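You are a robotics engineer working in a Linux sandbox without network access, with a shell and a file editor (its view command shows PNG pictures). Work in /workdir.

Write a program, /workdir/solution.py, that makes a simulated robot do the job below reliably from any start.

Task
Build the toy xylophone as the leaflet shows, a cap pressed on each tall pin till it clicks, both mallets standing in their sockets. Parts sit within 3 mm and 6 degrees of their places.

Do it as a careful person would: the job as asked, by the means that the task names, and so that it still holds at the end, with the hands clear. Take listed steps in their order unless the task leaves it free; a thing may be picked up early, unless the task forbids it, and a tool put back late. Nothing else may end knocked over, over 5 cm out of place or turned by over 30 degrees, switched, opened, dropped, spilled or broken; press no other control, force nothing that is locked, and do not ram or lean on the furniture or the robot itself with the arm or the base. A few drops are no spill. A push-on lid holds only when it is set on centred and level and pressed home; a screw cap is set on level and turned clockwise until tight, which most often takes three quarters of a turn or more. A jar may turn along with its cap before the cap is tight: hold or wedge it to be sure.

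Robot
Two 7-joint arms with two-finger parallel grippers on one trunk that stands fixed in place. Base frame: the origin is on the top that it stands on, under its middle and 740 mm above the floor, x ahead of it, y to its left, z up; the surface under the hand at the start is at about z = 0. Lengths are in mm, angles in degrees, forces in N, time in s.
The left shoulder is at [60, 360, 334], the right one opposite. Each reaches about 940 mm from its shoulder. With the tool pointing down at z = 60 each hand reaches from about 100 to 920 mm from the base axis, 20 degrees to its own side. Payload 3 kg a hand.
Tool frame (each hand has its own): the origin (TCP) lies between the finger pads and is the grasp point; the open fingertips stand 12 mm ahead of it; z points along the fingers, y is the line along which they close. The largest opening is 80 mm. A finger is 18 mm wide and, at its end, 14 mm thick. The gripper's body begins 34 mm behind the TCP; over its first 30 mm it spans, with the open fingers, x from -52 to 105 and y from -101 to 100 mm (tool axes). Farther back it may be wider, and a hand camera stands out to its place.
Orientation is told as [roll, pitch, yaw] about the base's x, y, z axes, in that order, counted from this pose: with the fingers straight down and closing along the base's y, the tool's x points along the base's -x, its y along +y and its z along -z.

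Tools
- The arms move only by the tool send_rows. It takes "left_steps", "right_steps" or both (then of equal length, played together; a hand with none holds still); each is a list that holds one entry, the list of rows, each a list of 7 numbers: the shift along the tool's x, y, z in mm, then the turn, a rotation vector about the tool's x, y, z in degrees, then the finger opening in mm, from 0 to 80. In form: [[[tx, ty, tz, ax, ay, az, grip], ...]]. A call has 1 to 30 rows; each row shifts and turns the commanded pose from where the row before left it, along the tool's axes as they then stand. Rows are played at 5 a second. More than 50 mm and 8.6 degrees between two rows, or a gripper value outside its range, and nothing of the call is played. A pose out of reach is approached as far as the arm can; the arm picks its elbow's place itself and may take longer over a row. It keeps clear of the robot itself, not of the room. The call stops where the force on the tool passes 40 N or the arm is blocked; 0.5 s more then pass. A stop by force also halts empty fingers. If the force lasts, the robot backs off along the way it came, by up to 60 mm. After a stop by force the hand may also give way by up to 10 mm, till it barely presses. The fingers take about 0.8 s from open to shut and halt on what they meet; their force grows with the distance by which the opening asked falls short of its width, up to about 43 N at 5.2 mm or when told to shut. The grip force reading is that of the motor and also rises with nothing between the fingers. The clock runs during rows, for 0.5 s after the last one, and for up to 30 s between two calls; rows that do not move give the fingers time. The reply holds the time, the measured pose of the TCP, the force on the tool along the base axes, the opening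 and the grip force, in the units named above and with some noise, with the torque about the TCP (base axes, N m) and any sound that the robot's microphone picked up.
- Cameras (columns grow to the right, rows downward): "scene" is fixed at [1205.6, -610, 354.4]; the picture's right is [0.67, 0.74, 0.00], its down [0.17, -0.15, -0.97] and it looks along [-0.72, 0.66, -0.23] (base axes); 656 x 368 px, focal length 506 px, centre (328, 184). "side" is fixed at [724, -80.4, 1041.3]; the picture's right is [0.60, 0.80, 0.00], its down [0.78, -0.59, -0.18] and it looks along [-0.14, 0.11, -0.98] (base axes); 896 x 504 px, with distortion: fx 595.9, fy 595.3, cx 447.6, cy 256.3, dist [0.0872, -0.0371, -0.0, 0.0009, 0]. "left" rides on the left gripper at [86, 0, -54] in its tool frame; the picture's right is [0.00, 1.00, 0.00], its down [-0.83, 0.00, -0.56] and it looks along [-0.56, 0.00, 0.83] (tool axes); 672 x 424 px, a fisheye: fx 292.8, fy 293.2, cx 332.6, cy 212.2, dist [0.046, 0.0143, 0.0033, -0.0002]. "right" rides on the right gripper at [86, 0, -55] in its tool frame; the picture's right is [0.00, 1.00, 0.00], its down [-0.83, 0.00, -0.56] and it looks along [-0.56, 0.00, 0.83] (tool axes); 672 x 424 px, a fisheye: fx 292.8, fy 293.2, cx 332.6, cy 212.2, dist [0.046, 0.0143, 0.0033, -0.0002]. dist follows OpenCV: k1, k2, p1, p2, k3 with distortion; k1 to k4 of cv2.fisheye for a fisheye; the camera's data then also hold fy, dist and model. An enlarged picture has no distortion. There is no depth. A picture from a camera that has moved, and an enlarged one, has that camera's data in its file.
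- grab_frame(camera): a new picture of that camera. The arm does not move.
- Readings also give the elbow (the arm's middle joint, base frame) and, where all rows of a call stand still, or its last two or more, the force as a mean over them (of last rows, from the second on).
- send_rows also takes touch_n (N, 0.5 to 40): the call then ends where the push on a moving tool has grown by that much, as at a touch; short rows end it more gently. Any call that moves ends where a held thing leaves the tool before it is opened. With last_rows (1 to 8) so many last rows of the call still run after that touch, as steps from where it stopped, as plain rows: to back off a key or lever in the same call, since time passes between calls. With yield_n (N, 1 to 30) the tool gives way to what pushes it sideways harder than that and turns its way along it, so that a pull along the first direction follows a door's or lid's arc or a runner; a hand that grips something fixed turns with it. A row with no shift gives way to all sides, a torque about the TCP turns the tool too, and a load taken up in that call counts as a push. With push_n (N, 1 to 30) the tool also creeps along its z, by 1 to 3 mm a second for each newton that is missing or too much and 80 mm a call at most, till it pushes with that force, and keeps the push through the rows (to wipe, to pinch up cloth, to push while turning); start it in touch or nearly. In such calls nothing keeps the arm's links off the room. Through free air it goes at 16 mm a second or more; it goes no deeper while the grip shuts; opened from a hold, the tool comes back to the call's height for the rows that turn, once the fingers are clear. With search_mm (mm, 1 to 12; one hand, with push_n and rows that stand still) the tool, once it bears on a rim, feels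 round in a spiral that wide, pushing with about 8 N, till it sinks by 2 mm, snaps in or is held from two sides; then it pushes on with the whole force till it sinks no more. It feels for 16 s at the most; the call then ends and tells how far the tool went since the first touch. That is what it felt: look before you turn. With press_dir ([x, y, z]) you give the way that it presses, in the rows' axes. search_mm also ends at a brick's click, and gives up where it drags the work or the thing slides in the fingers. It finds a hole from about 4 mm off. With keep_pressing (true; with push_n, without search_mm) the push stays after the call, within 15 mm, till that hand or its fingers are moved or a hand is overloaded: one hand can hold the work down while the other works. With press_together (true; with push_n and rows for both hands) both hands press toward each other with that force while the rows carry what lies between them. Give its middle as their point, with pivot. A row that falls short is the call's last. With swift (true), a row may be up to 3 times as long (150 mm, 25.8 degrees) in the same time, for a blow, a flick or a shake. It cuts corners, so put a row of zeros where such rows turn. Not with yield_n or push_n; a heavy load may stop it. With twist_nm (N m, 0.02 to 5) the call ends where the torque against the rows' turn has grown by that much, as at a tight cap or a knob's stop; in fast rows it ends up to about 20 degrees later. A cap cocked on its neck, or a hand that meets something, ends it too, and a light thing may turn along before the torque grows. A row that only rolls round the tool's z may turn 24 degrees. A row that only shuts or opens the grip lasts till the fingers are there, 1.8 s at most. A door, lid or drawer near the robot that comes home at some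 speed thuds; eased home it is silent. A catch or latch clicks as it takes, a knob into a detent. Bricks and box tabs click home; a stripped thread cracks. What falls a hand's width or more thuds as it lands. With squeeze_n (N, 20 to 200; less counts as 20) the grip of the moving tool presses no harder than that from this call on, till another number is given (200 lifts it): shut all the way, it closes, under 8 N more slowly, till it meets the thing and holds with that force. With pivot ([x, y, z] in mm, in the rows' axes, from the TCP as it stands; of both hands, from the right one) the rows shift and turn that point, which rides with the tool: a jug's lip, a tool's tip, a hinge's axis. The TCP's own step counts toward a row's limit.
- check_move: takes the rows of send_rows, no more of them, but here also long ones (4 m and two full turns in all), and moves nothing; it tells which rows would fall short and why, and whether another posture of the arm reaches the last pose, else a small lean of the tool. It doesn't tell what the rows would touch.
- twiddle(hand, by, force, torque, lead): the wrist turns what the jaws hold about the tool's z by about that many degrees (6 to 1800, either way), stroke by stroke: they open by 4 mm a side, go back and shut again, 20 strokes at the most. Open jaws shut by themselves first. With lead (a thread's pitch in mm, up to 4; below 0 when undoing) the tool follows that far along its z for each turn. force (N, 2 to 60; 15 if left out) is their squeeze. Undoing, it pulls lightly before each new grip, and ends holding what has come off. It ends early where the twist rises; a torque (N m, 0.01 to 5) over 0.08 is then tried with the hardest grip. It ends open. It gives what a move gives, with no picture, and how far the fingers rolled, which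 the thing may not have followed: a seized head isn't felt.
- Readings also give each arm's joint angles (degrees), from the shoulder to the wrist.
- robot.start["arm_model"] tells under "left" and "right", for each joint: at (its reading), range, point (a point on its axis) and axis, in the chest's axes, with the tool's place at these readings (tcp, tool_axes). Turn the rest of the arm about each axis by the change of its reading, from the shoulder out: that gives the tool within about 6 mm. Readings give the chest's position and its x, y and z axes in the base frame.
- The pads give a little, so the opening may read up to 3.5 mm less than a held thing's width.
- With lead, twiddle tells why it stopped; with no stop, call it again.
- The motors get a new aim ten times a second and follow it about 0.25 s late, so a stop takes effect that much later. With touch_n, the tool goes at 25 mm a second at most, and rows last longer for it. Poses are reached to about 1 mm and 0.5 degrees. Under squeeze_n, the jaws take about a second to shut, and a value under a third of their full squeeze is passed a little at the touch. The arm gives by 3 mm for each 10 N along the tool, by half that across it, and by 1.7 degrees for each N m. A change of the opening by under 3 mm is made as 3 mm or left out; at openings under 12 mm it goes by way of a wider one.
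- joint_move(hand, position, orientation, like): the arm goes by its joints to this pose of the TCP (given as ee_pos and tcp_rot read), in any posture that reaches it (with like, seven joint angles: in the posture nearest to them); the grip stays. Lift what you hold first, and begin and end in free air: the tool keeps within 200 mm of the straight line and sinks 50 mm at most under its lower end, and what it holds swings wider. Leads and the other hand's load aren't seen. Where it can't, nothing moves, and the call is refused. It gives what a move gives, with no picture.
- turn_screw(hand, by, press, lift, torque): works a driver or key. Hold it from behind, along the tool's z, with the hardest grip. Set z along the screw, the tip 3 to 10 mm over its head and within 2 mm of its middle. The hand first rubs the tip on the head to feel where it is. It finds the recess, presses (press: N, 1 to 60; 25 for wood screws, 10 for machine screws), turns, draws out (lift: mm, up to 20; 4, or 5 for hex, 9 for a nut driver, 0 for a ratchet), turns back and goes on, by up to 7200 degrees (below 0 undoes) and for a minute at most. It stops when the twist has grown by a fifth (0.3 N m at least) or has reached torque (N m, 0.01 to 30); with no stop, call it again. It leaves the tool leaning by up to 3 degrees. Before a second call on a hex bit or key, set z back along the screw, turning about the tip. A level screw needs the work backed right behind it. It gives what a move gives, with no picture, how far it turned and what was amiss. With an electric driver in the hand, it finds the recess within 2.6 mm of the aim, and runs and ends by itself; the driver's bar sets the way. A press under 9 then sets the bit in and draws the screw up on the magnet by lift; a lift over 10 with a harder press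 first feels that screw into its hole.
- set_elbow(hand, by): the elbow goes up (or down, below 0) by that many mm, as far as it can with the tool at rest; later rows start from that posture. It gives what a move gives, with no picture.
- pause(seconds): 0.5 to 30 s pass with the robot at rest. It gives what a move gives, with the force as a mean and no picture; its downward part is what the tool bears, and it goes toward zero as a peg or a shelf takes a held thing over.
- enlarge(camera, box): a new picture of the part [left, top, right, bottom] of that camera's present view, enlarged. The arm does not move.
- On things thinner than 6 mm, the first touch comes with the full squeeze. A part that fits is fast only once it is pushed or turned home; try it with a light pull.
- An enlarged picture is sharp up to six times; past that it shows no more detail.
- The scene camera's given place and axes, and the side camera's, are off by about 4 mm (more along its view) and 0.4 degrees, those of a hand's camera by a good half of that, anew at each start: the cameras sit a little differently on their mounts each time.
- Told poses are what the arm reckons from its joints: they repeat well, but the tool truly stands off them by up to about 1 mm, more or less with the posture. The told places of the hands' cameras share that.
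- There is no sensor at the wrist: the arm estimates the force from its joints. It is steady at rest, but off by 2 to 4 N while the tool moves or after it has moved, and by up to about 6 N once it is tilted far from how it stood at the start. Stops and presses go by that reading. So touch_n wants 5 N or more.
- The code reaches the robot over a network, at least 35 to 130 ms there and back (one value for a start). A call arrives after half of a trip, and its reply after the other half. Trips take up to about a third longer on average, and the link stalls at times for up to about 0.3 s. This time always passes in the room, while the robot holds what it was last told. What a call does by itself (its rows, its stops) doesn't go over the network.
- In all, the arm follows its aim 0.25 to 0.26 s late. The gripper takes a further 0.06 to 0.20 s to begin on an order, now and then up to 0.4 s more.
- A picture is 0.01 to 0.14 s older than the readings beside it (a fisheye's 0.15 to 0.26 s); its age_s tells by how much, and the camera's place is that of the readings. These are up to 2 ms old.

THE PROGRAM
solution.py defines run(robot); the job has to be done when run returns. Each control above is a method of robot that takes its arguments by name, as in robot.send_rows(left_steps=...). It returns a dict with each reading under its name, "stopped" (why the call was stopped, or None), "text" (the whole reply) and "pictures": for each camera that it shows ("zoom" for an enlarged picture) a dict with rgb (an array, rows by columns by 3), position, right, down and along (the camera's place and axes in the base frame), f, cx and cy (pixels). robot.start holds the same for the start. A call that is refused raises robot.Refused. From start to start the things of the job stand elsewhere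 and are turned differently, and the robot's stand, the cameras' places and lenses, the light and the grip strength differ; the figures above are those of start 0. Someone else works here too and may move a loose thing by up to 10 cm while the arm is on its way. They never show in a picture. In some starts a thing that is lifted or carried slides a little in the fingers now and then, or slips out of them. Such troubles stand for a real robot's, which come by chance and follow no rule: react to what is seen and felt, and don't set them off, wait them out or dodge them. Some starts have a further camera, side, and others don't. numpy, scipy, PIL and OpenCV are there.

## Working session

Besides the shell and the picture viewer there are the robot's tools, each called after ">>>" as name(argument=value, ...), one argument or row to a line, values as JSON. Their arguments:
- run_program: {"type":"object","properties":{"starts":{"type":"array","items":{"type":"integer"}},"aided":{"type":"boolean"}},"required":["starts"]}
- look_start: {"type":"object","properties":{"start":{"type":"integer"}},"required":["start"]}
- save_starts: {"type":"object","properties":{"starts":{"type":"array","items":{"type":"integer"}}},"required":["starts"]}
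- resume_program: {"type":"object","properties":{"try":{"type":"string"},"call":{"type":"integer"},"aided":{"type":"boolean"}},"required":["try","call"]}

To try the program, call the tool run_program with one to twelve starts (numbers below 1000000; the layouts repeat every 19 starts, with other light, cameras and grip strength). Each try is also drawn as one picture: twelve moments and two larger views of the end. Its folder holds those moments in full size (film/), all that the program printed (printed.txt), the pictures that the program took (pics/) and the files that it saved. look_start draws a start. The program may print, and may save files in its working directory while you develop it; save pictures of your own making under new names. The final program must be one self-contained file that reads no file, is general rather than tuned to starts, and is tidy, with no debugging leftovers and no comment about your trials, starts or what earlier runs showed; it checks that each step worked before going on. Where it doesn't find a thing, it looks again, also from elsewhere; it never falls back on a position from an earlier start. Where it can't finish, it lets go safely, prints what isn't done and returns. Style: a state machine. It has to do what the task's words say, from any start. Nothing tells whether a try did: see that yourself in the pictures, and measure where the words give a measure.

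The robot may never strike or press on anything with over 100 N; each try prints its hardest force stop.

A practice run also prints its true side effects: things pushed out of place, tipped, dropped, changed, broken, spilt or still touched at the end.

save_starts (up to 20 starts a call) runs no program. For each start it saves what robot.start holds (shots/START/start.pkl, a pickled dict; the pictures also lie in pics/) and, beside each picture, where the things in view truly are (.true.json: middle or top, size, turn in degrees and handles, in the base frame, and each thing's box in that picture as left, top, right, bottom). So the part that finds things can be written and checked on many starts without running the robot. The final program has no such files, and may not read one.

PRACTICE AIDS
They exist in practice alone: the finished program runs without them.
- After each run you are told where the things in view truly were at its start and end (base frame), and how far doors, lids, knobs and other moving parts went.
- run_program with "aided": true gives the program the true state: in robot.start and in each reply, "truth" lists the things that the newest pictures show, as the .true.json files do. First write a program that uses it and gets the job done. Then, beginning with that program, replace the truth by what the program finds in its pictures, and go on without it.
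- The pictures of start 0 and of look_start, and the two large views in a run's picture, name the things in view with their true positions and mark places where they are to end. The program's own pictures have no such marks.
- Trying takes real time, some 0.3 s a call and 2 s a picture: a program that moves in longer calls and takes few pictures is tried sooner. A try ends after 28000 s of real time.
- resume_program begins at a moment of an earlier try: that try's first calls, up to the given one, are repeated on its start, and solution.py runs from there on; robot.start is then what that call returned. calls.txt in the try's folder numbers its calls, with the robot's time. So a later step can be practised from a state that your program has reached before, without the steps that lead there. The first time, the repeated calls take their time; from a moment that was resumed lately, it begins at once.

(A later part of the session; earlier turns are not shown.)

```bash
cd /workdir; cat src/a_geometry.py src/b_kit.py src/c_vision.py
```

```text
"""Builds the toy xylophone: eight bars on their pins, a cap on each tall pin, two mallets in their sockets.

Lengths are in mm and angles in degrees. The parts are found with the hand cameras alone.
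"""
import copy
import heapq
import itertools
from dataclasses import dataclass

import cv2
import numpy as np
from scipy.spatial import cKDTree
from scipy.spatial.transform import Rotation

# ---------------------------------------------------------------- geometry

UP = np.array([0.0, 0.0, 1.0])


def unit(v):
    v = np.asarray(v, float)
    return v / (np.linalg.norm(v, axis=-1, keepdims=True) + 1e-12)


def turn(x=0.0, y=0.0, z=0.0):
    """The rotation matrix of a rotation vector."""
    return cv2.Rodrigues(np.radians([x, y, z], dtype=float))[0]


def turn_of(matrix):
    """The rotation vector of a rotation matrix."""
    return Rotation.from_matrix(matrix).as_rotvec(degrees=True)


def heading(v):
    return float(np.degrees(np.arctan2(v[1], v[0])))


def angle_between(a, b):
    return float(np.degrees(np.arccos(np.clip(unit(a) @ unit(b), -1, 1))))


def wrap(angle):
    return (angle + 180) % 360 - 180


class Pose:
    """A rigid placement. `a @ b` chains two of them, `a(points)` maps points out of its frame."""

    def __init__(self, p=(0, 0, 0), R=np.eye(3)):
        self.p, self.R = np.array(p, float), np.array(R, float)

    def __matmul__(self, other):
        return Pose(self(other.p), self.R @ other.R)

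    def __call__(self, points):
        return np.asarray(points, float) @ self.R.T + self.p

    @property
    def inverse(self):
        return Pose(-self.p @ self.R, self.R.T)

    @property
    def yaw(self):
        return heading(self.R[:, 0])

    def nudged(self, x=0.0, y=0.0, z=0.0, rx=0.0, ry=0.0, rz=0.0):
        """Shifted along and turned about its own axes."""
        return self @ Pose((x, y, z), turn(rx, ry, rz))

    def raised(self, by):
        return Pose(self.p + by * UP, self.R)

    def distance(self, other):
        return float(np.linalg.norm(self.p - other.p))


def upright(x, y, z, yaw):
    return Pose((x, y, z), turn(z=yaw))


def axes(x, z):
    """The rotation with this z axis and with its x axis as near to `x` as can be."""
    z = unit(z)
    y = unit(np.cross(z, x))
    return np.column_stack([np.cross(y, z), y, z])


def box(xs, ys, zs):
    return np.array(list(itertools.product(xs, ys, zs)), float)


def lathe(*rings, centre=(0, 0), sides=32):
    """Points on circles about the z axis, each given as (radius, height)."""
    t = np.linspace(0, 2 * np.pi, sides, endpoint=False)
    return np.vstack([np.column_stack([centre[0] + r * np.cos(t), centre[1] + r * np.sin(t), np.full(sides, z)])
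                      for r, z in rings])


def steps(low, high, spacing):
    return np.linspace(low, high, int(np.ceil((high - low) / spacing)) + 1)


def box_gap(points, boxes):
    """The least distance of any point from any box; below 0 if one lies inside."""
    low, high = np.array(boxes, float).transpose(2, 0, 1)
    near = points[((points > low.min(0) - 30) & (points < high.max(0) + 30)).all(1)]
    outside = np.maximum(low - near[:, None], near[:, None] - high)
    gaps = np.linalg.norm(np.maximum(outside, 0), axis=-1) + np.minimum(outside.max(-1), 0)
    return float(gaps.min(initial=30))


def lowest(pose, boxes):
    """The height of the lowest corner of boxes that are given in the axes of `pose`."""
    ranges = np.array(boxes, float) * pose.R[2][:, None]
    return float(pose.p[2] + ranges.min(2).sum(1).min())


# ---------------------------------------------------------------- the shapes of the kit

BARS = dict(red=150.0, orange=141.6, yellow=133.6, green=129.8, teal=122.6, blue=115.7, purple=109.2, pink=106.1)
BAR_WIDTH, BAR_HEIGHT, HOLE_RADIUS, HOLE_AT = 23.0, 10.0, 3.35, 0.276
CAP_RADIUS, CAP_HEIGHT, CAP_SEAT = 8.0, 15.0, 49.0
BALL_RADIUS, STICK_RADIUS, STICK_END, MALLET_SLOPE = 14.0, 6.0, 134.0, 3.4
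PLATE_TOP, RAIL_TOP, TALL_PIN_TOP, SHORT_PIN_TOP, SLOT_PITCH = 12.0, 30.0, 51.0, 45.0, 37.0
SOCKETS, SOCKET_TOP = ((85.0, 72.2), (130.0, 72.2)), 37.0
LEAFLET_WIDTH, LEAFLET_HEIGHT, LEAFLET_SET_BACK = 426.0, 268.0, 143.0


MARK, ABOVE, BODY, BELOW, BOTTOM = range(5)


@dataclass
class Solid:
    """A convex piece of a thing and how it stands out in a picture. It hides pieces of later layers, unless it is a mark."""
    points: np.ndarray
    look: str
    layer: int = BODY

    def at(self, pose):
        return Solid(pose(self.points), self.look, self.layer)


def pin_place(colour):
    """Where a bar's tall pin stands in the frame's axes; its short pin stands at minus that y."""
    return (list(BARS).index(colour) - 3.5) * SLOT_PITCH, HOLE_AT * BARS[colour]


def rail_solids():
    """The felt strips. The frame's origin is on the table; its x points to the short bars, its y to the sockets."""
    return [Solid(np.array([(x, side * (35.25 - 0.048 * x) + y, z)
                            for x, y, z in box((-146, 146), (-8, 8), (RAIL_TOP - 1.8, RAIL_TOP))]), "felt", BOTTOM)
            for side in (-1, 1)]


def bore_solid(number):
    return Solid(lathe((6.3, SOCKET_TOP - 1), centre=SOCKETS[number]), "hole", BOTTOM)


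def pin_solids(colour, through_bar):
    """The tall and the short pin of a bar."""
    (x, y), foot = pin_place(colour), RAIL_TOP + BAR_HEIGHT * through_bar
    return [Solid(lathe((2.75, foot), (2.75, top - 3), (1.4, top), centre=(x, side * y), sides=16), "plain",
                  ABOVE if through_bar else BELOW)
            for side, top in ((1, TALL_PIN_TOP), (-1, SHORT_PIN_TOP))]


def frame_cloud():
    """Points on the upper side of the bare frame."""
    plate = [(x, y, PLATE_TOP) for x in steps(-155, 155, 8) for y in steps(-85, 85, 12)]
    rails = [(x, side * (35.25 - 0.048 * x) + y, RAIL_TOP) for x in steps(-148, 148, 6) for y in (-8, 8) for side in (-1, 1)]
    pins = [pin.points[::4] for colour in BARS for pin in pin_solids(colour, False)]
    return np.vstack([plate, rails, *pins, *(lathe((10.5, SOCKET_TOP), centre=c, sides=12) for c in SOCKETS)])


def leaflet_cloud(spacing):
    """Origin in the middle of the lower edge, x towards the reader."""
    return np.array([(-LEAFLET_SET_BACK * z / LEAFLET_HEIGHT, y, z) for z in steps(0, LEAFLET_HEIGHT, spacing)
                     for y in steps(-LEAFLET_WIDTH / 2, LEAFLET_WIDTH / 2, spacing)])


def leaflet_solid():
    return Solid(leaflet_cloud(1000), "grey")


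# ---------------------------------------------------------------- the shape of the hand

DOWN = turn(y=180)
FINGER_TIP, FINGER_HALF_WIDTH, FINGER_THICKNESS = 12.0, 9.0, 14.2
HAND_BOXES = [((-21, 21), (-100, 100), (-48, -35)), ((-32, 32), (-103, 103), (-110, -46)),
              ((-52, -30), (-19, 19), (-72, -34)), ((30, 110), (-22, 22), (-90, -47))]


def pointing_down(x, y, z, yaw):
    return Pose((x, y, z), turn(z=yaw) @ DOWN)


def finger_boxes(opening):
    """The fingers as (x, y, z) ranges in the tool's axes, the two tips first."""
    return [((-half, half), sorted((side * opening / 2, side * (opening / 2 + thickness))), zs)
            for half, thickness, zs in ((FINGER_HALF_WIDTH, FINGER_THICKNESS, (0, FINGER_TIP)), (10, 17, (-8, 0)), (11, 27, (-36, -8)))
            for side in (-1, 1)]


def hand_solids(opening):
    """What the hand hides in a picture, in the tool's axes."""
    finger = np.vstack([box((-10, 10), (0, 15), (12.5, -6)), box((-12, 12), (2, 29), (-22, -40))]) + (0, opening / 2, 0)
    body = np.vstack([box(*ranges) for ranges in HAND_BOXES[:2]])
    return [Solid(points, "plain") for points in (finger, finger * (1, -1, 1), body)]


def fingertip_height(tool):
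    return float(tool(box((-FINGER_HALF_WIDTH, FINGER_HALF_WIDTH), (0,), (FINGER_TIP,)))[:, 2].min())


def tool_over(x, tips, yaw, pitch):
    """A tool pose in a part's axes that has its lowest fingertip corner at the height `tips`."""
    tool = pointing_down(x, 0, 0, yaw).nudged(ry=pitch)
    return tool.raised(tips - fingertip_height(tool))


# ---------------------------------------------------------------- vision

PALETTE = dict(wood=(145, 113, 77), grey=(200, 189, 168), red=(160, 50, 44), orange=(187, 108, 46),
               yellow=(195, 161, 55), green=(84, 133, 70), teal=(46, 121, 106), blue=(55, 88, 133),
               purple=(117, 76, 132), pink=(193, 109, 127))
SHEEN = dict(wood=0.0, grey=0.0, red=0.25, orange=0.2, yellow=0.4, green=0.5, teal=0.4, blue=0.4, purple=0.4, pink=0.35)


def chroma(rgb):
    rgb = np.asarray(rgb, np.float32) + 2
    return rgb / rgb.sum(-1, keepdims=True)


def palette_shares(rgb):
    """How likely each colour of the palette is for each pixel. Sheen may have shifted a colour towards grey."""
    hues = chroma(list(PALETTE.values()))
    paling = (hues[1] - hues) * np.array(list(SHEEN.values()), np.float32)[:, None]
    tint, extent = chroma(rgb), (paling ** 2).sum(1)
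    along = tint @ paling.T - (hues * paling).sum(1)
    paled = np.clip(along / (extent + 1e-9), 0, 1)
    near = (2 * tint @ hues.T - (hues ** 2).sum(1) + paled * (2 * along - paled * extent)) / (2 * 0.025 ** 2)
    near = np.exp(near - near.max(-1, keepdims=True))
    return near / near.sum(-1, keepdims=True)


def likeness(rgb, look, shares=None):
    """How well pixels, balanced on the table's wood, match a look: 0 to 1."""
    shade = rgb.sum(-1) / sum(PALETTE["wood"])
    if look == "hole":
        return np.clip(-0.7 * np.log(shade + 0.02) + 0.4, 0, 3)
    shares = palette_shares(rgb) if shares is None else shares
    share = shares[..., list(PALETTE).index(look if look in PALETTE else "grey")]
    if look == "felt":
        return share * np.clip((1.0 - shade) / 0.25, 0, 1)
    if look == "white":
        return share * np.clip((shade - 0.4) / 0.3, 0, 1)
    return share


def balanced(rgb):
    """The picture scaled so that the table's wood takes its reference colour."""
    sample = rgb[::4, ::4].reshape(-1, 3).astype(np.float32)
    sample = sample[(sample.sum(1) > 100) & (sample.max(1) < 250)]
    tints, wood = chroma(sample), np.array(PALETTE["wood"], np.float32)
    for radius in (0.06, 0.04, 0.03, 0.02, 0.02):
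        near = np.linalg.norm(tints - chroma(wood), axis=1) < radius
        if near.sum() > 200:
            wood = np.median(sample[near], axis=0)
    return rgb * (np.array(PALETTE["wood"], np.float32) / wood)


class View:
    """One picture of a hand's camera. `mount` corrects the camera's told place, in the camera's axes."""

    def __init__(self, picture, tool, opening, mount):
        self.rgb, self.tool = balanced(picture["rgb"]), tool
        self.camera = Pose(picture["position"], np.column_stack([picture[k] for k in ("right", "down", "along")])) @ mount
        self.focal = np.array([picture["f"], picture.get("fy", picture["f"])])
        self.centre = np.array([picture["cx"], picture["cy"]]) - 0.5
        self.fisheye = picture["dist"] if picture.get("model") == "fisheye" else None
        rows, columns = np.indices(self.rgb.shape[:2])
        near_rim = np.hypot(columns - self.centre[0], rows - self.centre[1]) > self.focal[0]
        beyond_lens = near_rim & (picture["rgb"].max(-1) <= 8)
        self.clear = cv2.erode((~beyond_lens).astype(np.uint8), np.ones((7, 7), np.uint8), borderValue=0)
        self.clear = self.without([solid.at(tool) for solid in hand_solids(opening)])

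    def project(self, q):
        """Pixels of points given in the camera's axes."""
        if self.fisheye is None:
            flat = q[..., :2] / np.maximum(q[..., 2:], 1)
        else:
            radius = np.linalg.norm(q[..., :2], axis=-1, keepdims=True) + 1e-9
            t = np.minimum(np.arctan2(radius, q[..., 2:]), 1.6)
            flat = q[..., :2] / radius * t * (1 + sum(k * t ** (2 * i + 2) for i, k in enumerate(self.fisheye)))
        return np.clip(flat * self.focal + self.centre, -8000, 8000)

    def pixels(self, points):
        return self.project(self.camera.inverse(points))

    def paint(self, image, solid, value):
        polygon = np.round(self.pixels(outline(solid.points, self.camera.p, 4.0)[0])).astype(np.int32)
        cv2.fillPoly(image, [polygon], value)
        cv2.polylines(image, [polygon], True, value, 3)

    def without(self, solids):
        """The mask of usable pixels, less those that these solids cover."""
        mask = self.clear.copy()
        for solid in solids:
            self.paint(mask, solid, 0)
        return mask

    def ranking(self, solids, covers):
        """Numbers solids from front to back. Returns a picture of the foremost number at each pixel, and the numbers."""
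        order = sorted(solids, key=lambda s: (s.layer, np.linalg.norm(s.points.mean(0) - self.camera.p)), reverse=True)
        ranks, foremost = {id(s): len(order) - i for i, s in enumerate(order)}, np.full(self.clear.shape, 255, np.uint8)
        for solid in order[1:]:
            if solid.layer != MARK:
                self.paint(foremost, solid, ranks[id(solid)])
        return foremost * self.without(covers), [ranks[id(s)] for s in solids]

    def sees(self, points, mask=None):
        return sample(self.clear if mask is None else mask, self.pixels(points)[None], cv2.INTER_NEAREST)[0] > 0


def sample(image, pixels, how=cv2.INTER_LINEAR):
    return cv2.remap(image, pixels.astype(np.float32), None, how)


def outline(points, eye, spacing):
    """Points along the silhouette of a convex solid seen from `eye`, and the direction in which it runs there."""
    sight = unit(unit(points - eye).mean(0))
    local = (points - eye) @ axes((0.3, 0.5, 0.1), sight)
    flat = local[:, :2] / np.maximum(local[:, 2:], 1e-3)
    corners = points[cv2.convexHull((1000 * flat).astype(np.float32), returnPoints=False)[:, 0]]
    sides = np.roll(corners, -1, 0) - corners
    lengths = np.linalg.norm(sides, axis=1)
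    ends = np.cumsum(lengths)
    along = steps(0, ends[-1], min(spacing, ends[-1] / 16))[:-1] + 0.01
    side = np.searchsorted(ends, along)
    direction = unit(sides[side])
    return corners[side] + direction * (along - ends[side] + lengths[side])[:, None], direction


@dataclass
class Edges:
    """Outline points of a thing in its own axes, with the edges that one picture shows near them."""
    view: View
    points: np.ndarray
    normals: np.ndarray
    targets: np.ndarray
    scale: np.ndarray
    found: np.ndarray
    filled: np.ndarray

    def misfit(self, pose, mount):
        """How far, in mm, each point lies from its edge."""
        pixels = self.view.project(((self.view.camera @ mount).inverse @ pose)(self.points))
        return ((pixels - self.targets) * self.normals).sum(1) * self.scale

    def sides(self):
        """For each point, which of the four sides of the outline it lies on in the picture."""
        return np.round(np.arctan2(*self.normals.T) / (np.pi / 2)).astype(int) % 4


def find_edges(view, foremost, rank, solid, pose, span):
    """Looks up to `span` mm to either side of the solid's outline for a step from its look to another."""
    points, direction = outline(solid.points, pose.inverse(view.camera.p), 2.0)
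    pixels = view.pixels(pose(points))
    normals = unit(view.pixels(pose(points + 0.2 * direction)) - pixels) @ np.array([[0, -1], [1, 0]])
    scale = np.linalg.norm(pose(points) - view.camera.p, axis=1) / view.focal[0]
    reach = int(np.ceil(2 * max(span / np.median(scale), 1.5)))
    offsets = np.arange(-reach - 5, reach + 6) / 2
    comb = pixels[:, None] + normals[:, None] * offsets[:, None]
    usable = sample(foremost, comb, cv2.INTER_NEAREST) >= rank
    profile = cv2.GaussianBlur(sample(view.rgb, comb), (5, 3), 1.0, sigmaY=0.6)
    step = np.linalg.norm(profile[:, 6:-4] - profile[:, 4:-6], axis=-1) / (profile[:, 5:-5].sum(-1) + 100)
    score = step * (usable[:, :-10] & usable[:, 10:] & usable[:, 5:-5])
    alike = np.ones(usable.shape) if solid.look == "plain" else likeness(profile, solid.look)
    score = score * np.clip(0.15 + alike[:, :-10] - alike[:, 10:], 0, 0.75)
    best = (score * (1 - 0.4 * (offsets[5:-5] / offsets[-6]) ** 2)).argmax(1)
    rows, inner = np.arange(len(best)), np.clip(best, 1, 2 * reach - 1)
    before, peak, after = (step[rows, inner + i] for i in (-1, 0, 1))
    fine = np.clip(0.5 * (before - after) / np.minimum(before - 2 * peak + after, -1e-6), -1, 1)
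    targets = pixels + normals * ((inner + fine - reach) / 2)[:, None]
    found = (best == inner) & (score[rows, best] > 0) & (peak > 0.01)
    seen = usable[:, reach:reach + 11].all(1)
    return Edges(view, points[seen], normals[seen], targets[seen], scale[seen], found[seen], alike[seen, reach])


@dataclass
class Fit:
    """A fitted pose. Of the `length` outline points in sight, a share `support` lies on edges and a share `fill`
    has the right look on its inner side. `balance` is the support when each side of each piece counts the same."""
    pose: Pose
    mount: Pose
    length: int
    support: float = 0.0
    fill: float = 0.0
    balance: float = 0.0

    @property
    def quality(self):
        return self.support * min(1.0, self.fill + 0.3)

    @property
    def merit(self):
        return (self.support + 2 * self.balance) / 3


def fit(views, solids, pose, freedom, spans, covers=(), mount_freedom=(0,) * 6):
    """Moves a thing until its outline lies on the edges in the pictures, looking less far in each of `spans`.

    `freedom` tells how far it may be expected to shift along and turn about each of its axes. `covers` are other
    solids, in the base frame, that hide parts of it. With `mount_freedom` the camera's place is fitted too.
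    """
    freedom = np.array([*freedom, *mount_freedom], float)
    basis = np.eye(12)[freedom > 0]
    stiffness = np.diag(freedom[freedom > 0] ** -2.0)
    rankings = [view.ranking([solid.at(pose) for solid in solids], covers) for view in views]
    x, edges = np.zeros(12), []

    def placed(x):
        return pose.nudged(*x[:6]), Pose().nudged(*x[6:])

    def misfits(x):
        return np.concatenate([e.misfit(*placed(x)) for e in edges])

    for span in spans:
        now, mount = placed(x)
        edges = [find_edges(view, foremost, rank, solid, view.camera @ (view.camera @ mount).inverse @ now, span)
                 for view, (foremost, ranks) in zip(views, rankings) for solid, rank in zip(solids, ranks)]
        found, scale = (np.concatenate([getattr(e, name) for e in edges]) for name in ("found", "scale"))
        if found.sum() < 6:
            return Fit(pose, Pose(), len(found))
        misfit = misfits(x)
        slopes = np.column_stack([(misfits(x + 0.01 * b) - misfit) / 0.01 for b in basis])
        change = np.zeros(len(basis))
        for softness in (1.0, 0.5, 0.3, 0.2, 0.2):
            left = misfit + slopes @ change
            weight = found / (1 + (left / np.maximum(softness * span, 0.5 * scale)) ** 2) / (0.5 + scale) ** 2
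            change -= np.linalg.solve(slopes.T @ (slopes * weight[:, None]) + stiffness,
                                      slopes.T @ (left * weight) + stiffness @ (basis @ x + change))
        x = x + change @ basis
    on_edge = found & (np.abs(misfits(x)) < 0.3 + 0.7 * scale)
    filled = np.concatenate([e.filled for e in edges]) > 0.3
    sides = np.concatenate([4 * n + e.sides() for n, e in enumerate(edges)])
    counts = np.bincount(sides)
    balance = (np.bincount(sides, on_edge)[counts >= 3] / counts[counts >= 3]).sum() / max((counts >= 3).sum(), 1)
    return Fit(*placed(x), len(found), float(on_edge.mean()), float(filled.mean()), float(balance))


class Plan:
    """A view redrawn as seen from above, for a square of a level plane and a rim around it."""

    def __init__(self, view, centre, half, rim, height, cell, covers=()):
        self.cell, self.height, self.corner = cell, height, np.asarray(centre[:2], float) - half - rim
        xs, ys = np.meshgrid(*(c + np.arange(0, 2 * (half + rim), cell) for c in self.corner))
        self.inside = np.maximum(abs(xs - centre[0]), abs(ys - centre[1])) <= half
        pixels = view.pixels(np.dstack([xs, ys, np.full(xs.shape, height)]))
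        self.rgb, self.seen = sample(view.rgb, pixels), sample(view.without(covers), pixels, cv2.INTER_NEAREST)
        self.shares = palette_shares(self.rgb)

    def matches(self, patches, yaws, least, apart):
        """Poses in the square at which a pattern fits, best first.

        A patch is (look, polygons, weight) and adds its weight times the mean likeness inside its polygons.
        """
        maps = {look: likeness(self.rgb, look, self.shares).astype(np.float32) * self.seen for look in {p[0] for p in patches}}
        size = int(max(np.linalg.norm(polygon, axis=1).max() for p in patches for polygon in p[1]) / self.cell) + 2
        best, best_yaw = np.full(self.seen.shape, -np.inf, np.float32), np.zeros(self.seen.shape)
        for yaw in yaws:
            kernels = {look: 0 for look in maps}
            for look, polygons, weight in patches:
                stamp = np.zeros((2 * size + 1,) * 2, np.uint8)
                cv2.fillPoly(stamp, [np.round(8 * (polygon @ turn(z=yaw)[:2, :2].T / self.cell + size)).astype(np.int32)
                                     for polygon in polygons], 1, shift=3)
                kernels[look] = kernels[look] + stamp.astype(np.float32) * (weight / int(stamp.sum()))
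            score = sum(cv2.filter2D(maps[look], -1, kernels[look], borderType=cv2.BORDER_CONSTANT) for look in maps)
            best_yaw[score > best] = yaw
            best = np.maximum(best, score)
        found = []
        while best.max() > least and len(found) < 16:
            row, column = np.unravel_index(best.argmax(), best.shape)
            if self.inside[row, column]:
                place = self.corner + self.cell * np.array([column, row])
                found.append(upright(*place, self.height, best_yaw[row, column]))
            cv2.circle(best, (int(column), int(row)), int(apart / self.cell), -np.inf, -1)
        return found


def best_fit(fits):
    return max(fits, key=lambda f: f.quality * np.sqrt(f.length), default=None)


def rectangle(x0, x1, y0, y1):
    return np.array([(x0, y0), (x1, y0), (x1, y1), (x0, y1)], float)


def disc(radius):
    return lathe((radius, 0))[:, :2]
```

```bash
cd /workdir; cat src/d_parts.py src/e_scene.py
```

```text
# ---------------------------------------------------------------- the parts

ON_TABLE = (20, 20, 0, 0, 0, 20)
ON_RAILS = RAIL_TOP + BAR_HEIGHT / 2
LEAST_PITCH, MOST_PITCH, MOST_ROLL = -25.0, 42.0, 28.0
RELAY_COST = 14.0


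class Part:
    """A loose or seated part. A grip is the pose of the tool in the part's axes.

    Each kind tells its `solids` as pictures show them (and `details` that only close-ups show), a `cloud` of points
    to keep clear of, its `grips` with what speaks against each, how it lies on the table, and how to find it there.
    `on_table`, `in_hand` and `slipped` are its freedoms in a fit.
    """
    details = []
    slips = list(itertools.product((0, -6, 6), (0,), (0, -7, 7, -15, 15)))

    def __init__(self, pose=None):
        self.pose, self.examined = pose or self.lying(0, 0, 0), False

    def at(self, pose):
        """A part of the same kind in another place."""
        other = copy.copy(self)
        other.pose, other.examined = pose, False
        return other

    def covers(self):
        return [solid.at(self.pose) for solid in self.solids if solid.layer != MARK]

    def like(self, other):
        return self.name == other.name

    def width_at(self, grip):
        return self.width

    def release(self, grip):
        """Where the tool lets go to lay the part at the table's origin, and how the part will lie then."""
        rest = self.lying(0, 0, 0)
        return rest @ grip, rest

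    def just_above_table(self, spin, grip):
        """The pose of a tool, turned by `spin`, that holds the part just above the table's origin."""
        tool = Pose(R=spin)
        held = tool @ grip.inverse
        low = min(held(self.solids[0].points)[:, 2].min(), lowest(tool, finger_boxes(self.width_at(grip))) - 1)
        return Pose((-held.p[0], -held.p[1], -low), spin)

    def offsets(self, view, seat):
        """How far the part is from its seat, or None if it is not seen there."""
        seen = fit([view], self.solids[:1], seat, (2, 2, 2, 0, 0, 0), (4, 2, 1))
        return seen.pose.p[None] - seat.p if seen.quality > 0.45 and seen.pose.distance(seat) < 6 else None

    def find_in_hand(self, view, pose):
        """Fits a held part to a close-up. It may have slid or swung between the fingers since it was at `pose`."""
        solids, pinch = self.solids + self.details, view.tool.nudged(z=4)
        first = fit([view], solids, pose, self.in_hand, (2.5, 1.5, 0.8, 0.5))
        if first.merit > 0.94:
            return first
        starts = [pinch.nudged(x=shift, rx=roll, ry=lean) @ pinch.inverse @ pose for shift, roll, lean in self.slips]
        other = max((fit([view], solids, start, self.slipped, (4, 2.5, 1.5, 0.8, 0.5)) for start in starts), key=lambda f: f.merit)
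        return other if other.merit > max(first.merit + 0.06, 0.65) else first


class Bar(Part):
    """Origin in the middle, x along the bar."""
    width = BAR_WIDTH
    on_table, in_hand, slipped = ON_TABLE, (8, 0.5, 2, 0.5, 8, 0.5), (8, 0.5, 4, 0.5, 6, 0.5)

    def __init__(self, colour, pose=None):
        super().__init__(pose)
        self.colour, self.name, self.half = colour, f"{colour} bar", BARS[colour] / 2
        self.holes = np.array([(side * HOLE_AT * BARS[colour], 0, BAR_HEIGHT / 2) for side in (-1, 1)])
        ys, zs = (-BAR_WIDTH / 2, BAR_WIDTH / 2), (-BAR_HEIGHT / 2, BAR_HEIGHT / 2)
        self.solids = [Solid(box((-self.half, self.half), ys, zs), colour),
                       *(Solid(lathe((HOLE_RADIUS, 0)) + hole, "hole", MARK) for hole in self.holes)]
        self.cloud = np.vstack([box(steps(-self.half, self.half, 5), (*ys, 0), zs[1:]),
                                box(steps(-self.half, self.half, 10), ys, zs[:1])])
        self.marks = box(np.linspace(-0.9, 0.9, 6) * self.half, (0,), zs[1:])

    def grips(self):
        """Upright or slightly leaning anywhere along the bar; leaning far only outwards, near an end."""
        alongs = (0, -12, 12, -25, 25, 12 - self.half, self.half - 12)
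        holds = list(itertools.product(alongs, (0, -10, 10, -20, 20), (7, 4.5), (0, 180)))
        holds += [(along, pitch, 6, 180 * (along < 0)) for along in alongs[3:] for pitch in (30, 37)]
        return [(tool_over(along, BAR_HEIGHT / 2 - depth - abs(pitch) / 15, yaw, pitch),
                 (along / 18) ** 2 + (pitch / 7) ** 2 + 1.5 * (7 - depth)) for along, pitch, depth, yaw in holds]

    def lying(self, x, y, yaw):
        return upright(x, y, BAR_HEIGHT / 2, yaw)

    def offsets(self, view, seat):
        """How far each hole is from where it belongs, or None if the bar is not seen on its pins."""
        starts = [seat, seat.raised(4), seat.nudged(z=3, ry=4), seat.nudged(z=3, ry=-4)]
        fits = [fit([view], self.solids[:1], start, (3, 3, 3, 1, 3, 2), (3, 1.5, 1)) for start in starts]
        best = max(fits, key=lambda f: f.support + 0.05 * (f is fits[0]))
        offsets = best.pose(self.holes) - seat(self.holes)
        return offsets if best.quality > 0.5 and np.abs(offsets[:, :2]).max() < 2.5 else None

    def find(self, view, plan, covers):
        beside = [rectangle(-self.half, self.half, y - 3, y + 3) for y in (-24, 24)]
        ends = [rectangle(x - 4, x + 4, -10, 10) for x in (-self.half - 10, self.half + 10)]
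        patches = [(self.colour, [rectangle(-self.half, self.half, -10, 10)], 1.0),
                   (self.colour, beside, -0.6), (self.colour, ends, -0.3)]
        best = best_fit(fit([view], self.solids, self.lying(*pose.p[:2], pose.yaw), ON_TABLE, (8, 5, 3, 2, 1), covers)
                        for pose in plan.matches(patches, range(0, 180, 5), 0.3, 40)[:2])
        sure = best and best.quality > 0.5 and best.merit > 0.6 and best.length > 100
        return [self.at(best.pose)] if sure else []


class Cap(Part):
    """Origin in the middle, z out of the closed top."""
    name, width = "cap", 2 * CAP_RADIUS
    on_table, in_hand, slipped = (9, 9, 0, 0, 0, 0), (3, 0.3, 0.3, 0, 0.7, 0), (3, 1, 3, 0, 4, 0)
    solids = [Solid(lathe((6.2, -7.5), (7.8, -5.5), (CAP_RADIUS, 0), (CAP_RADIUS, 5.0), (5.5, 7.5)), "white")]
    details = [Solid(lathe((5.5, 7.5)), "plain", MARK)]
    cloud = lathe((CAP_RADIUS, -6.5), (CAP_RADIUS, 6.0), (3.0, 7.5), sides=12)
    marks = lathe((3.0, 5.0), sides=4)

    def grips(self):
        """A toppled cap is best taken at a slant, so that it can be set down slanting the other way."""
        axis = self.pose.R[:, 2]
        level, tilt = upright(*self.pose.p, heading(axis)), angle_between(axis, UP)
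        yaws = range(0, 360, 15) if abs(tilt - 90) > 78 else (0, 90, 180, 270) if abs(tilt - 90) < 15 else (0, 180)
        pitches = (0, -15, 15) if tilt < 12 else (0, -15, 20, LEAST_PITCH, MOST_PITCH)
        grips = []
        for pitch, tips, shift, yaw in itertools.product(pitches, (3.5, 7) if tilt < 12 else (2, 6), (0, -4, 4), yaws):
            grip = self.pose.inverse @ level @ tool_over(0, tips - CAP_HEIGHT / 2, yaw, pitch).nudged(x=shift)
            slant = (pitch / 5) ** 2 if tilt < 12 else RELAY_COST * round(self.put_tilt(grip) / 60)
            grips.append((grip, slant + tips - 2 + abs(shift)))
        return grips

    @staticmethod
    def put_pitch(grip):
        """The tool's pitch for setting the cap down, upright if it gets near enough to that, else on its side."""
        across, along, down = grip.R[2]
        lean = np.degrees(np.arctan2(across, -down))
        if not LEAST_PITCH - 26 < lean < MOST_PITCH + 26:
            lean -= 90 * np.sign(lean)
        return float(np.clip(lean, LEAST_PITCH, MOST_PITCH)) if abs(along) < 0.5 else 0.0

    def put_tilt(self, grip):
        """How far from upright the cap is when it is set down."""
        return angle_between(DOWN @ turn(y=self.put_pitch(grip)) @ grip.R[2], UP)

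    def release(self, grip):
        tool = self.just_above_table(DOWN @ turn(y=self.put_pitch(grip)), grip)
        on_side = Pose((0, 0, CAP_RADIUS), axes(UP, tool.R @ grip.R[2] * (1, 1, 0)))
        return tool, self.lying(0, 0, 0) if self.put_tilt(grip) < 30 else on_side

    def lying(self, x, y, yaw):
        return upright(x, y, CAP_HEIGHT / 2, yaw)

    def find(self, view, plan, covers):
        ring = [disc(22), disc(15)]
        patches = [("white", [disc(7)], 1.0), ("grey", ring, -1.5), ("wood", ring, 0.3)]
        fits = [fit([view], self.solids, self.lying(*pose.p[:2], 0), self.on_table, (4, 2, 1), covers)
                for pose in plan.matches(patches, [0], 0.55, 15)]
        return [self.at(f.pose) for f in fits if f.support > 0.35 and f.fill > 0.25 and f.length > 25]


class Mallet(Part):
    """Origin in the middle of the ball, x along the stick."""
    name, width = "mallet", 2 * STICK_RADIUS
    on_table, in_hand, slipped = (3, 3, 0, 0, 0, 2.5), (1, 1, 1, 0, 4, 4), (3, 1, 3, 0, 4, 3)
    slips = list(itertools.product((0,), (0, -4, 4), (0, -4, 4, -8, 8, -13, 13, -19, 19)))
    ball = Solid(lathe(*[(BALL_RADIUS * np.sin(t), BALL_RADIUS * np.cos(t)) for t in steps(0, np.pi, 0.13)], sides=48), "red")
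    stick = Solid(lathe((STICK_RADIUS, BALL_RADIUS), (STICK_RADIUS, STICK_END - 1.5), (STICK_RADIUS - 1.5, STICK_END))
                  @ turn(y=90).T, "plain")
    solids = [ball, stick]
    cloud = np.vstack([ball.points[::11], lathe(*[(STICK_RADIUS, x) for x in steps(16, STICK_END, 8)], sides=8) @ turn(y=90).T])
    marks = lathe((5.0, 5.0), sides=4)
    by_ball, tipped = Pose((-2, 0, 0), turn(y=90)), tool_over(0, -11, 180, 30)

    def grips(self):
        """By the stick, or by the ball where no hand gets at the stick."""
        fall = np.sin(np.radians(MALLET_SLOPE))
        by_stick = [(tool_over(along, max(along * fall - 12, -7.5), yaw, pitch), ((along - 82) / 15) ** 2 + (pitch / 7) ** 2)
                    for along in (82, 72, 92, 65, 102, 50, 35, 120) for pitch in (0, -10, 10, -20, 20) for yaw in (180, 0)]
        return by_stick + [(tool_over(0, -11, flip + yaw, pitch), 15 + (yaw / 15) ** 2 + (pitch / 10) ** 2)
                           for flip in (0, 180) for yaw in (0, -15, 15, -30, 30) for pitch in (0, -15, 15, -22, -30, 30)]

    def release(self, grip):
        return super().release(self.tipped if self.hangs(grip) else grip)

    @staticmethod
    def hangs(grip):
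        """Whether the stick runs along the fingers."""
        return angle_between(grip.R[:, 2], (1, 0, 0)) < 45

    def width_at(self, grip):
        return 2 * BALL_RADIUS if grip.p[0] < BALL_RADIUS else self.width

    def lying(self, x, y, yaw):
        return upright(x, y, BALL_RADIUS, yaw).nudged(ry=MALLET_SLOPE)

    def find(self, view, plan, covers):
        found = []
        for pose in plan.matches([("red", [disc(12)], 1.0), ("red", [disc(27), disc(21)], -2.0)], [0], 0.5, 30)[:4]:
            ball = fit([view], [self.ball], upright(*pose.p[:2], BALL_RADIUS, 0), (9, 9, 0, 0, 0, 0), (6, 3, 1.5), covers)
            if ball.quality > 0.4 and ball.length > 30:
                start = self.lying(*ball.pose.p[:2], self.stick_heading(view, ball.pose.p, covers))
                found.append(fit([view], self.solids, start, self.on_table, (3, 1.5, 1), covers))
        return [self.at(f.pose) for f in found if f.quality > 0.55]

    def stick_heading(self, view, ball, covers):
        """The direction from a ball in which two long edges run, a stick's width apart, with lit wood between them."""
        yaws, grid = np.arange(0, 360, 1.5), box(steps(25, STICK_END - 5, 3), np.arange(-10, 11), (0,))
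        pixels = view.pixels(np.array([self.lying(*ball[:2], yaw)(grid) for yaw in yaws]))
        rgb = sample(view.rgb, pixels).reshape(len(yaws), -1, 21, 3)
        seen = sample(view.without(covers), pixels, cv2.INTER_NEAREST).reshape(rgb.shape[:3]).min(2)
        core = rgb[:, :, 7:14].mean(2)
        shade = np.log(rgb.sum(-1) + 20) * (seen * (likeness(core, "wood") + likeness(core, "yellow")))[..., None]
        score = 0
        for stretch in np.array_split(shade, 3, axis=1):
            slope = np.abs(np.median(stretch[..., 2:] - stretch[..., :-2], axis=1))
            lit = np.median(stretch[..., 8:13].mean(-1) - stretch[..., [1, 2, 18, 19]].mean(-1), axis=1)
            score = score + (slope[:, :7].max(1) * slope[:, -7:].max(1)) ** 0.25 * np.clip(1 + 3 * lit, 0.3, 1.3)
        return yaws[score.argmax()]


@dataclass(eq=False)
class Step:
    """One part of the leaflet and its seat in the frame's axes."""
    part: Part
    seat: Pose
    words: str
    placed: bool = False
    done: bool = False
    troubles: int = 0


def leaflet_steps():
    bars = [Step(Bar(c), upright(pin_place(c)[0], 0, ON_RAILS, 90), f"the {c} bar on its pins") for c in BARS]
    caps = [Step(Cap(), Pose((*pin_place(c), CAP_SEAT)), f"a cap on the {c} bar's tall pin") for c in BARS]
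    mallets = [Step(Mallet(), Pose((*socket, PLATE_TOP + STICK_END), turn(y=90)), f"a mallet in socket {number}")
               for number, socket in enumerate(SOCKETS, 1)]
    return bars + caps + mallets


# ---------------------------------------------------------------- what is known of the table


class Scene:
    """The frame, the leaflet's stand and the parts, as last seen."""

    def __init__(self):
        self.steps, self.loose = leaflet_steps(), []
        self.frame = self.leaflet = None
        self.frame_cloud, self.leaflet_cloud = frame_cloud(), leaflet_cloud(12) + (6, 0, 0)
        self.trodden = np.zeros((0, 2))

    def seated(self, kind=Part):
        return [step for step in self.steps if step.done and isinstance(step.part, kind)]

    def seated_solids(self, kind):
        """In the frame's axes."""
        return [solid.at(step.seat) for step in self.seated(kind) for solid in step.part.solids if solid.layer != MARK]

    def covers(self, kind=Part):
        """What may hide other things: the leaflet and the seated parts of a kind."""
        leaflet = [leaflet_solid().at(self.leaflet)] if self.leaflet else []
        return leaflet + [solid.at(self.frame) for solid in self.seated_solids(kind)]

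    def obstacles(self, without=None):
        clouds = [part.pose(part.cloud) for part in self.loose if part is not without]
        if self.leaflet:
            clouds.append(self.leaflet(self.leaflet_cloud))
        if self.frame:
            clouds += [self.frame(self.frame_cloud), *((self.frame @ s.seat)(s.part.cloud) for s in self.seated())]
        return np.vstack([np.zeros((0, 3)), *clouds])

    def forget(self, part):
        self.loose = [other for other in self.loose if other is not part]

    def on_table(self, points):
        """Whether points lie within the part of the table on which things have been seen."""
        hull = cv2.convexHull(self.trodden.astype(np.float32))
        return all(cv2.pointPolygonTest(hull, (float(x), float(y)), False) >= 0 for x, y in points[:, :2])

    def note_table(self):
        clouds = [part.pose(part.cloud) for part in self.loose if not isinstance(part, Cap)] + [self.frame(self.frame_cloud)]
        self.trodden = np.vstack([self.trodden, *(cloud[:, :2] for cloud in clouds)])

    def frame_solids(self, fine):
        bars = {step.part.colour for step in self.seated(Bar)}
        capped = len(self.seated(Cap))
        solids = rail_solids() + [bore_solid(n) for n in range(len(self.seated(Mallet)), len(SOCKETS))]
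        if fine:
            solids += [pin for n, c in enumerate(BARS) for pin in pin_solids(c, c in bars)[n < capped:]]
        return solids + self.seated_solids(Bar)

    def find_frame(self, view, centre, half):
        """The best fit of the frame, with what it carries by now, anywhere in a square."""
        bars = [(s.look, [s.points[[1, 3, 7, 5], :2]], 1 / len(BARS)) for s in self.seated_solids(Bar)]
        rails = [solid.points[[1, 3, 7, 5], :2] for solid in rail_solids()]
        beside = [rail + (0, side * 17) for rail in rails for side in (-1, 1)]
        ends = [rectangle(x - 8, x + 8, -50, 50) for x in (-158, 158)]
        patches = [("felt", rails, 1.0), ("felt", beside, -0.8), ("felt", ends, -0.3), *bars]
        covers = self.covers(())
        matches = Plan(view, centre, half, 170, RAIL_TOP + 4 * bool(bars), 3.0, covers).matches(patches, range(0, 360, 3), 0.25, 100)
        best = best_fit(fit([view], self.frame_solids(False), upright(*pose.p[:2], 0, pose.yaw + flip), ON_TABLE,
                            (8, 5, 3, 2), covers) for pose in matches[:2] for flip in (0, 180))
        return best if best and best.quality > 0.55 and best.length > 400 else None

    def track_frame(self, views, covers=()):
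        """Measures the frame near where it was. Returns whether it is still there.

        The rails tell little about a shift along them, so the pins are tried at several such shifts.
        """
        covers, solids = [*covers, *self.covers((Cap, Mallet))], self.frame_solids(True)

        def refined(pose):
            return fit(views, solids, pose, (3, 3, 0, 0, 0, 2), (2.5, 1.5, 1, 0.8), covers)

        best = refined(self.frame)
        if best.support < 0.68 or best.pose.distance(self.frame) > 1.8:
            rough = fit(views, self.frame_solids(False), self.frame, (0.3, 20, 0, 0, 0, 20), (6, 3), covers).pose
            starts = [best.pose] + [rough.nudged(x=x) for x in (-7, -3.5, 0, 3.5, 7)]
            best = refined(max(map(refined, starts), key=lambda f: f.support).pose)
        if best.support < 0.52 or best.length < 150:
            return False
        self.frame = best.pose
        return True

    def refind_frame(self, view, covers):
        """Looks for the frame farther around where it was. Returns whether it is found."""
        found = self.find_frame(view, self.frame.p, 160)
        if found:
            self.frame = found.pose
        return bool(found) and self.track_frame([view], covers)

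    @staticmethod
    def find_leaflet(view, centre, half):
        side = LEAFLET_WIDTH / 2
        front, ends = rectangle(3, 20, -side, side), [rectangle(-12, 0, y - 15, y + 15) for y in (-side - 20, side + 20)]
        patches = [("grey", [rectangle(-25, -2, -side, side)], 1.0), ("wood", [front], 0.5), ("grey", [front], -0.5),
                   ("grey", ends, -0.4)]
        matches = Plan(view, centre, half, 100, 0.0, 5.0).matches(patches, range(0, 360, 3), 0.7, 60)
        best = best_fit(fit([view], [leaflet_solid()], pose, (40, 40, 0, 0, 0, 10), (30, 20, 10, 5, 3))
                        for pose in matches[:3] if pose.inverse(view.camera.p)[0] > 0)
        return best if best and best.quality > 0.45 and best.fill > 0.8 else None

    def scan(self, view, centre, half, covers=()):
        """Brings the list of loose parts up to date for a square of the table. Returns those that it saw."""
        covers = [*covers, *self.covers()]
        mask, cell = view.without(covers), 2.0 if half < 200 else 2.5
        self.loose = [part for part in self.loose if not self.is_gone(part, view, mask)]
        plan = Plan(view, centre, half, 85, BAR_HEIGHT, cell, covers)
        wanted, seen = {step.part.name: step.part for step in self.steps if not step.done}, []
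        for kind in wanted.values():
            if isinstance(kind, Mallet):
                covers += [s for part in self.loose if part.name == "red bar" for s in part.covers()]
                plan = Plan(view, centre, half, 30, BALL_RADIUS, cell, covers)
            for new in kind.find(view, plan, covers):
                apart = np.inf if isinstance(new, Bar) else 15
                self.loose = [old for old in self.loose if not (old.like(new) and old.pose.distance(new.pose) < apart)] + [new]
                seen.append(new)
        return seen

    @staticmethod
    def is_gone(part, view, mask):
        """Whether the picture shows the part's place and nothing of the part there."""
        marks = part.pose(part.marks)
        if not view.sees(marks, mask).all() or part.pose.distance(view.camera) > 450:
            return False
        look = part.solids[0].look
        return likeness(sample(view.rgb, view.pixels(marks)[None]), "grey" if look == "white" else look).mean() < 0.1
```

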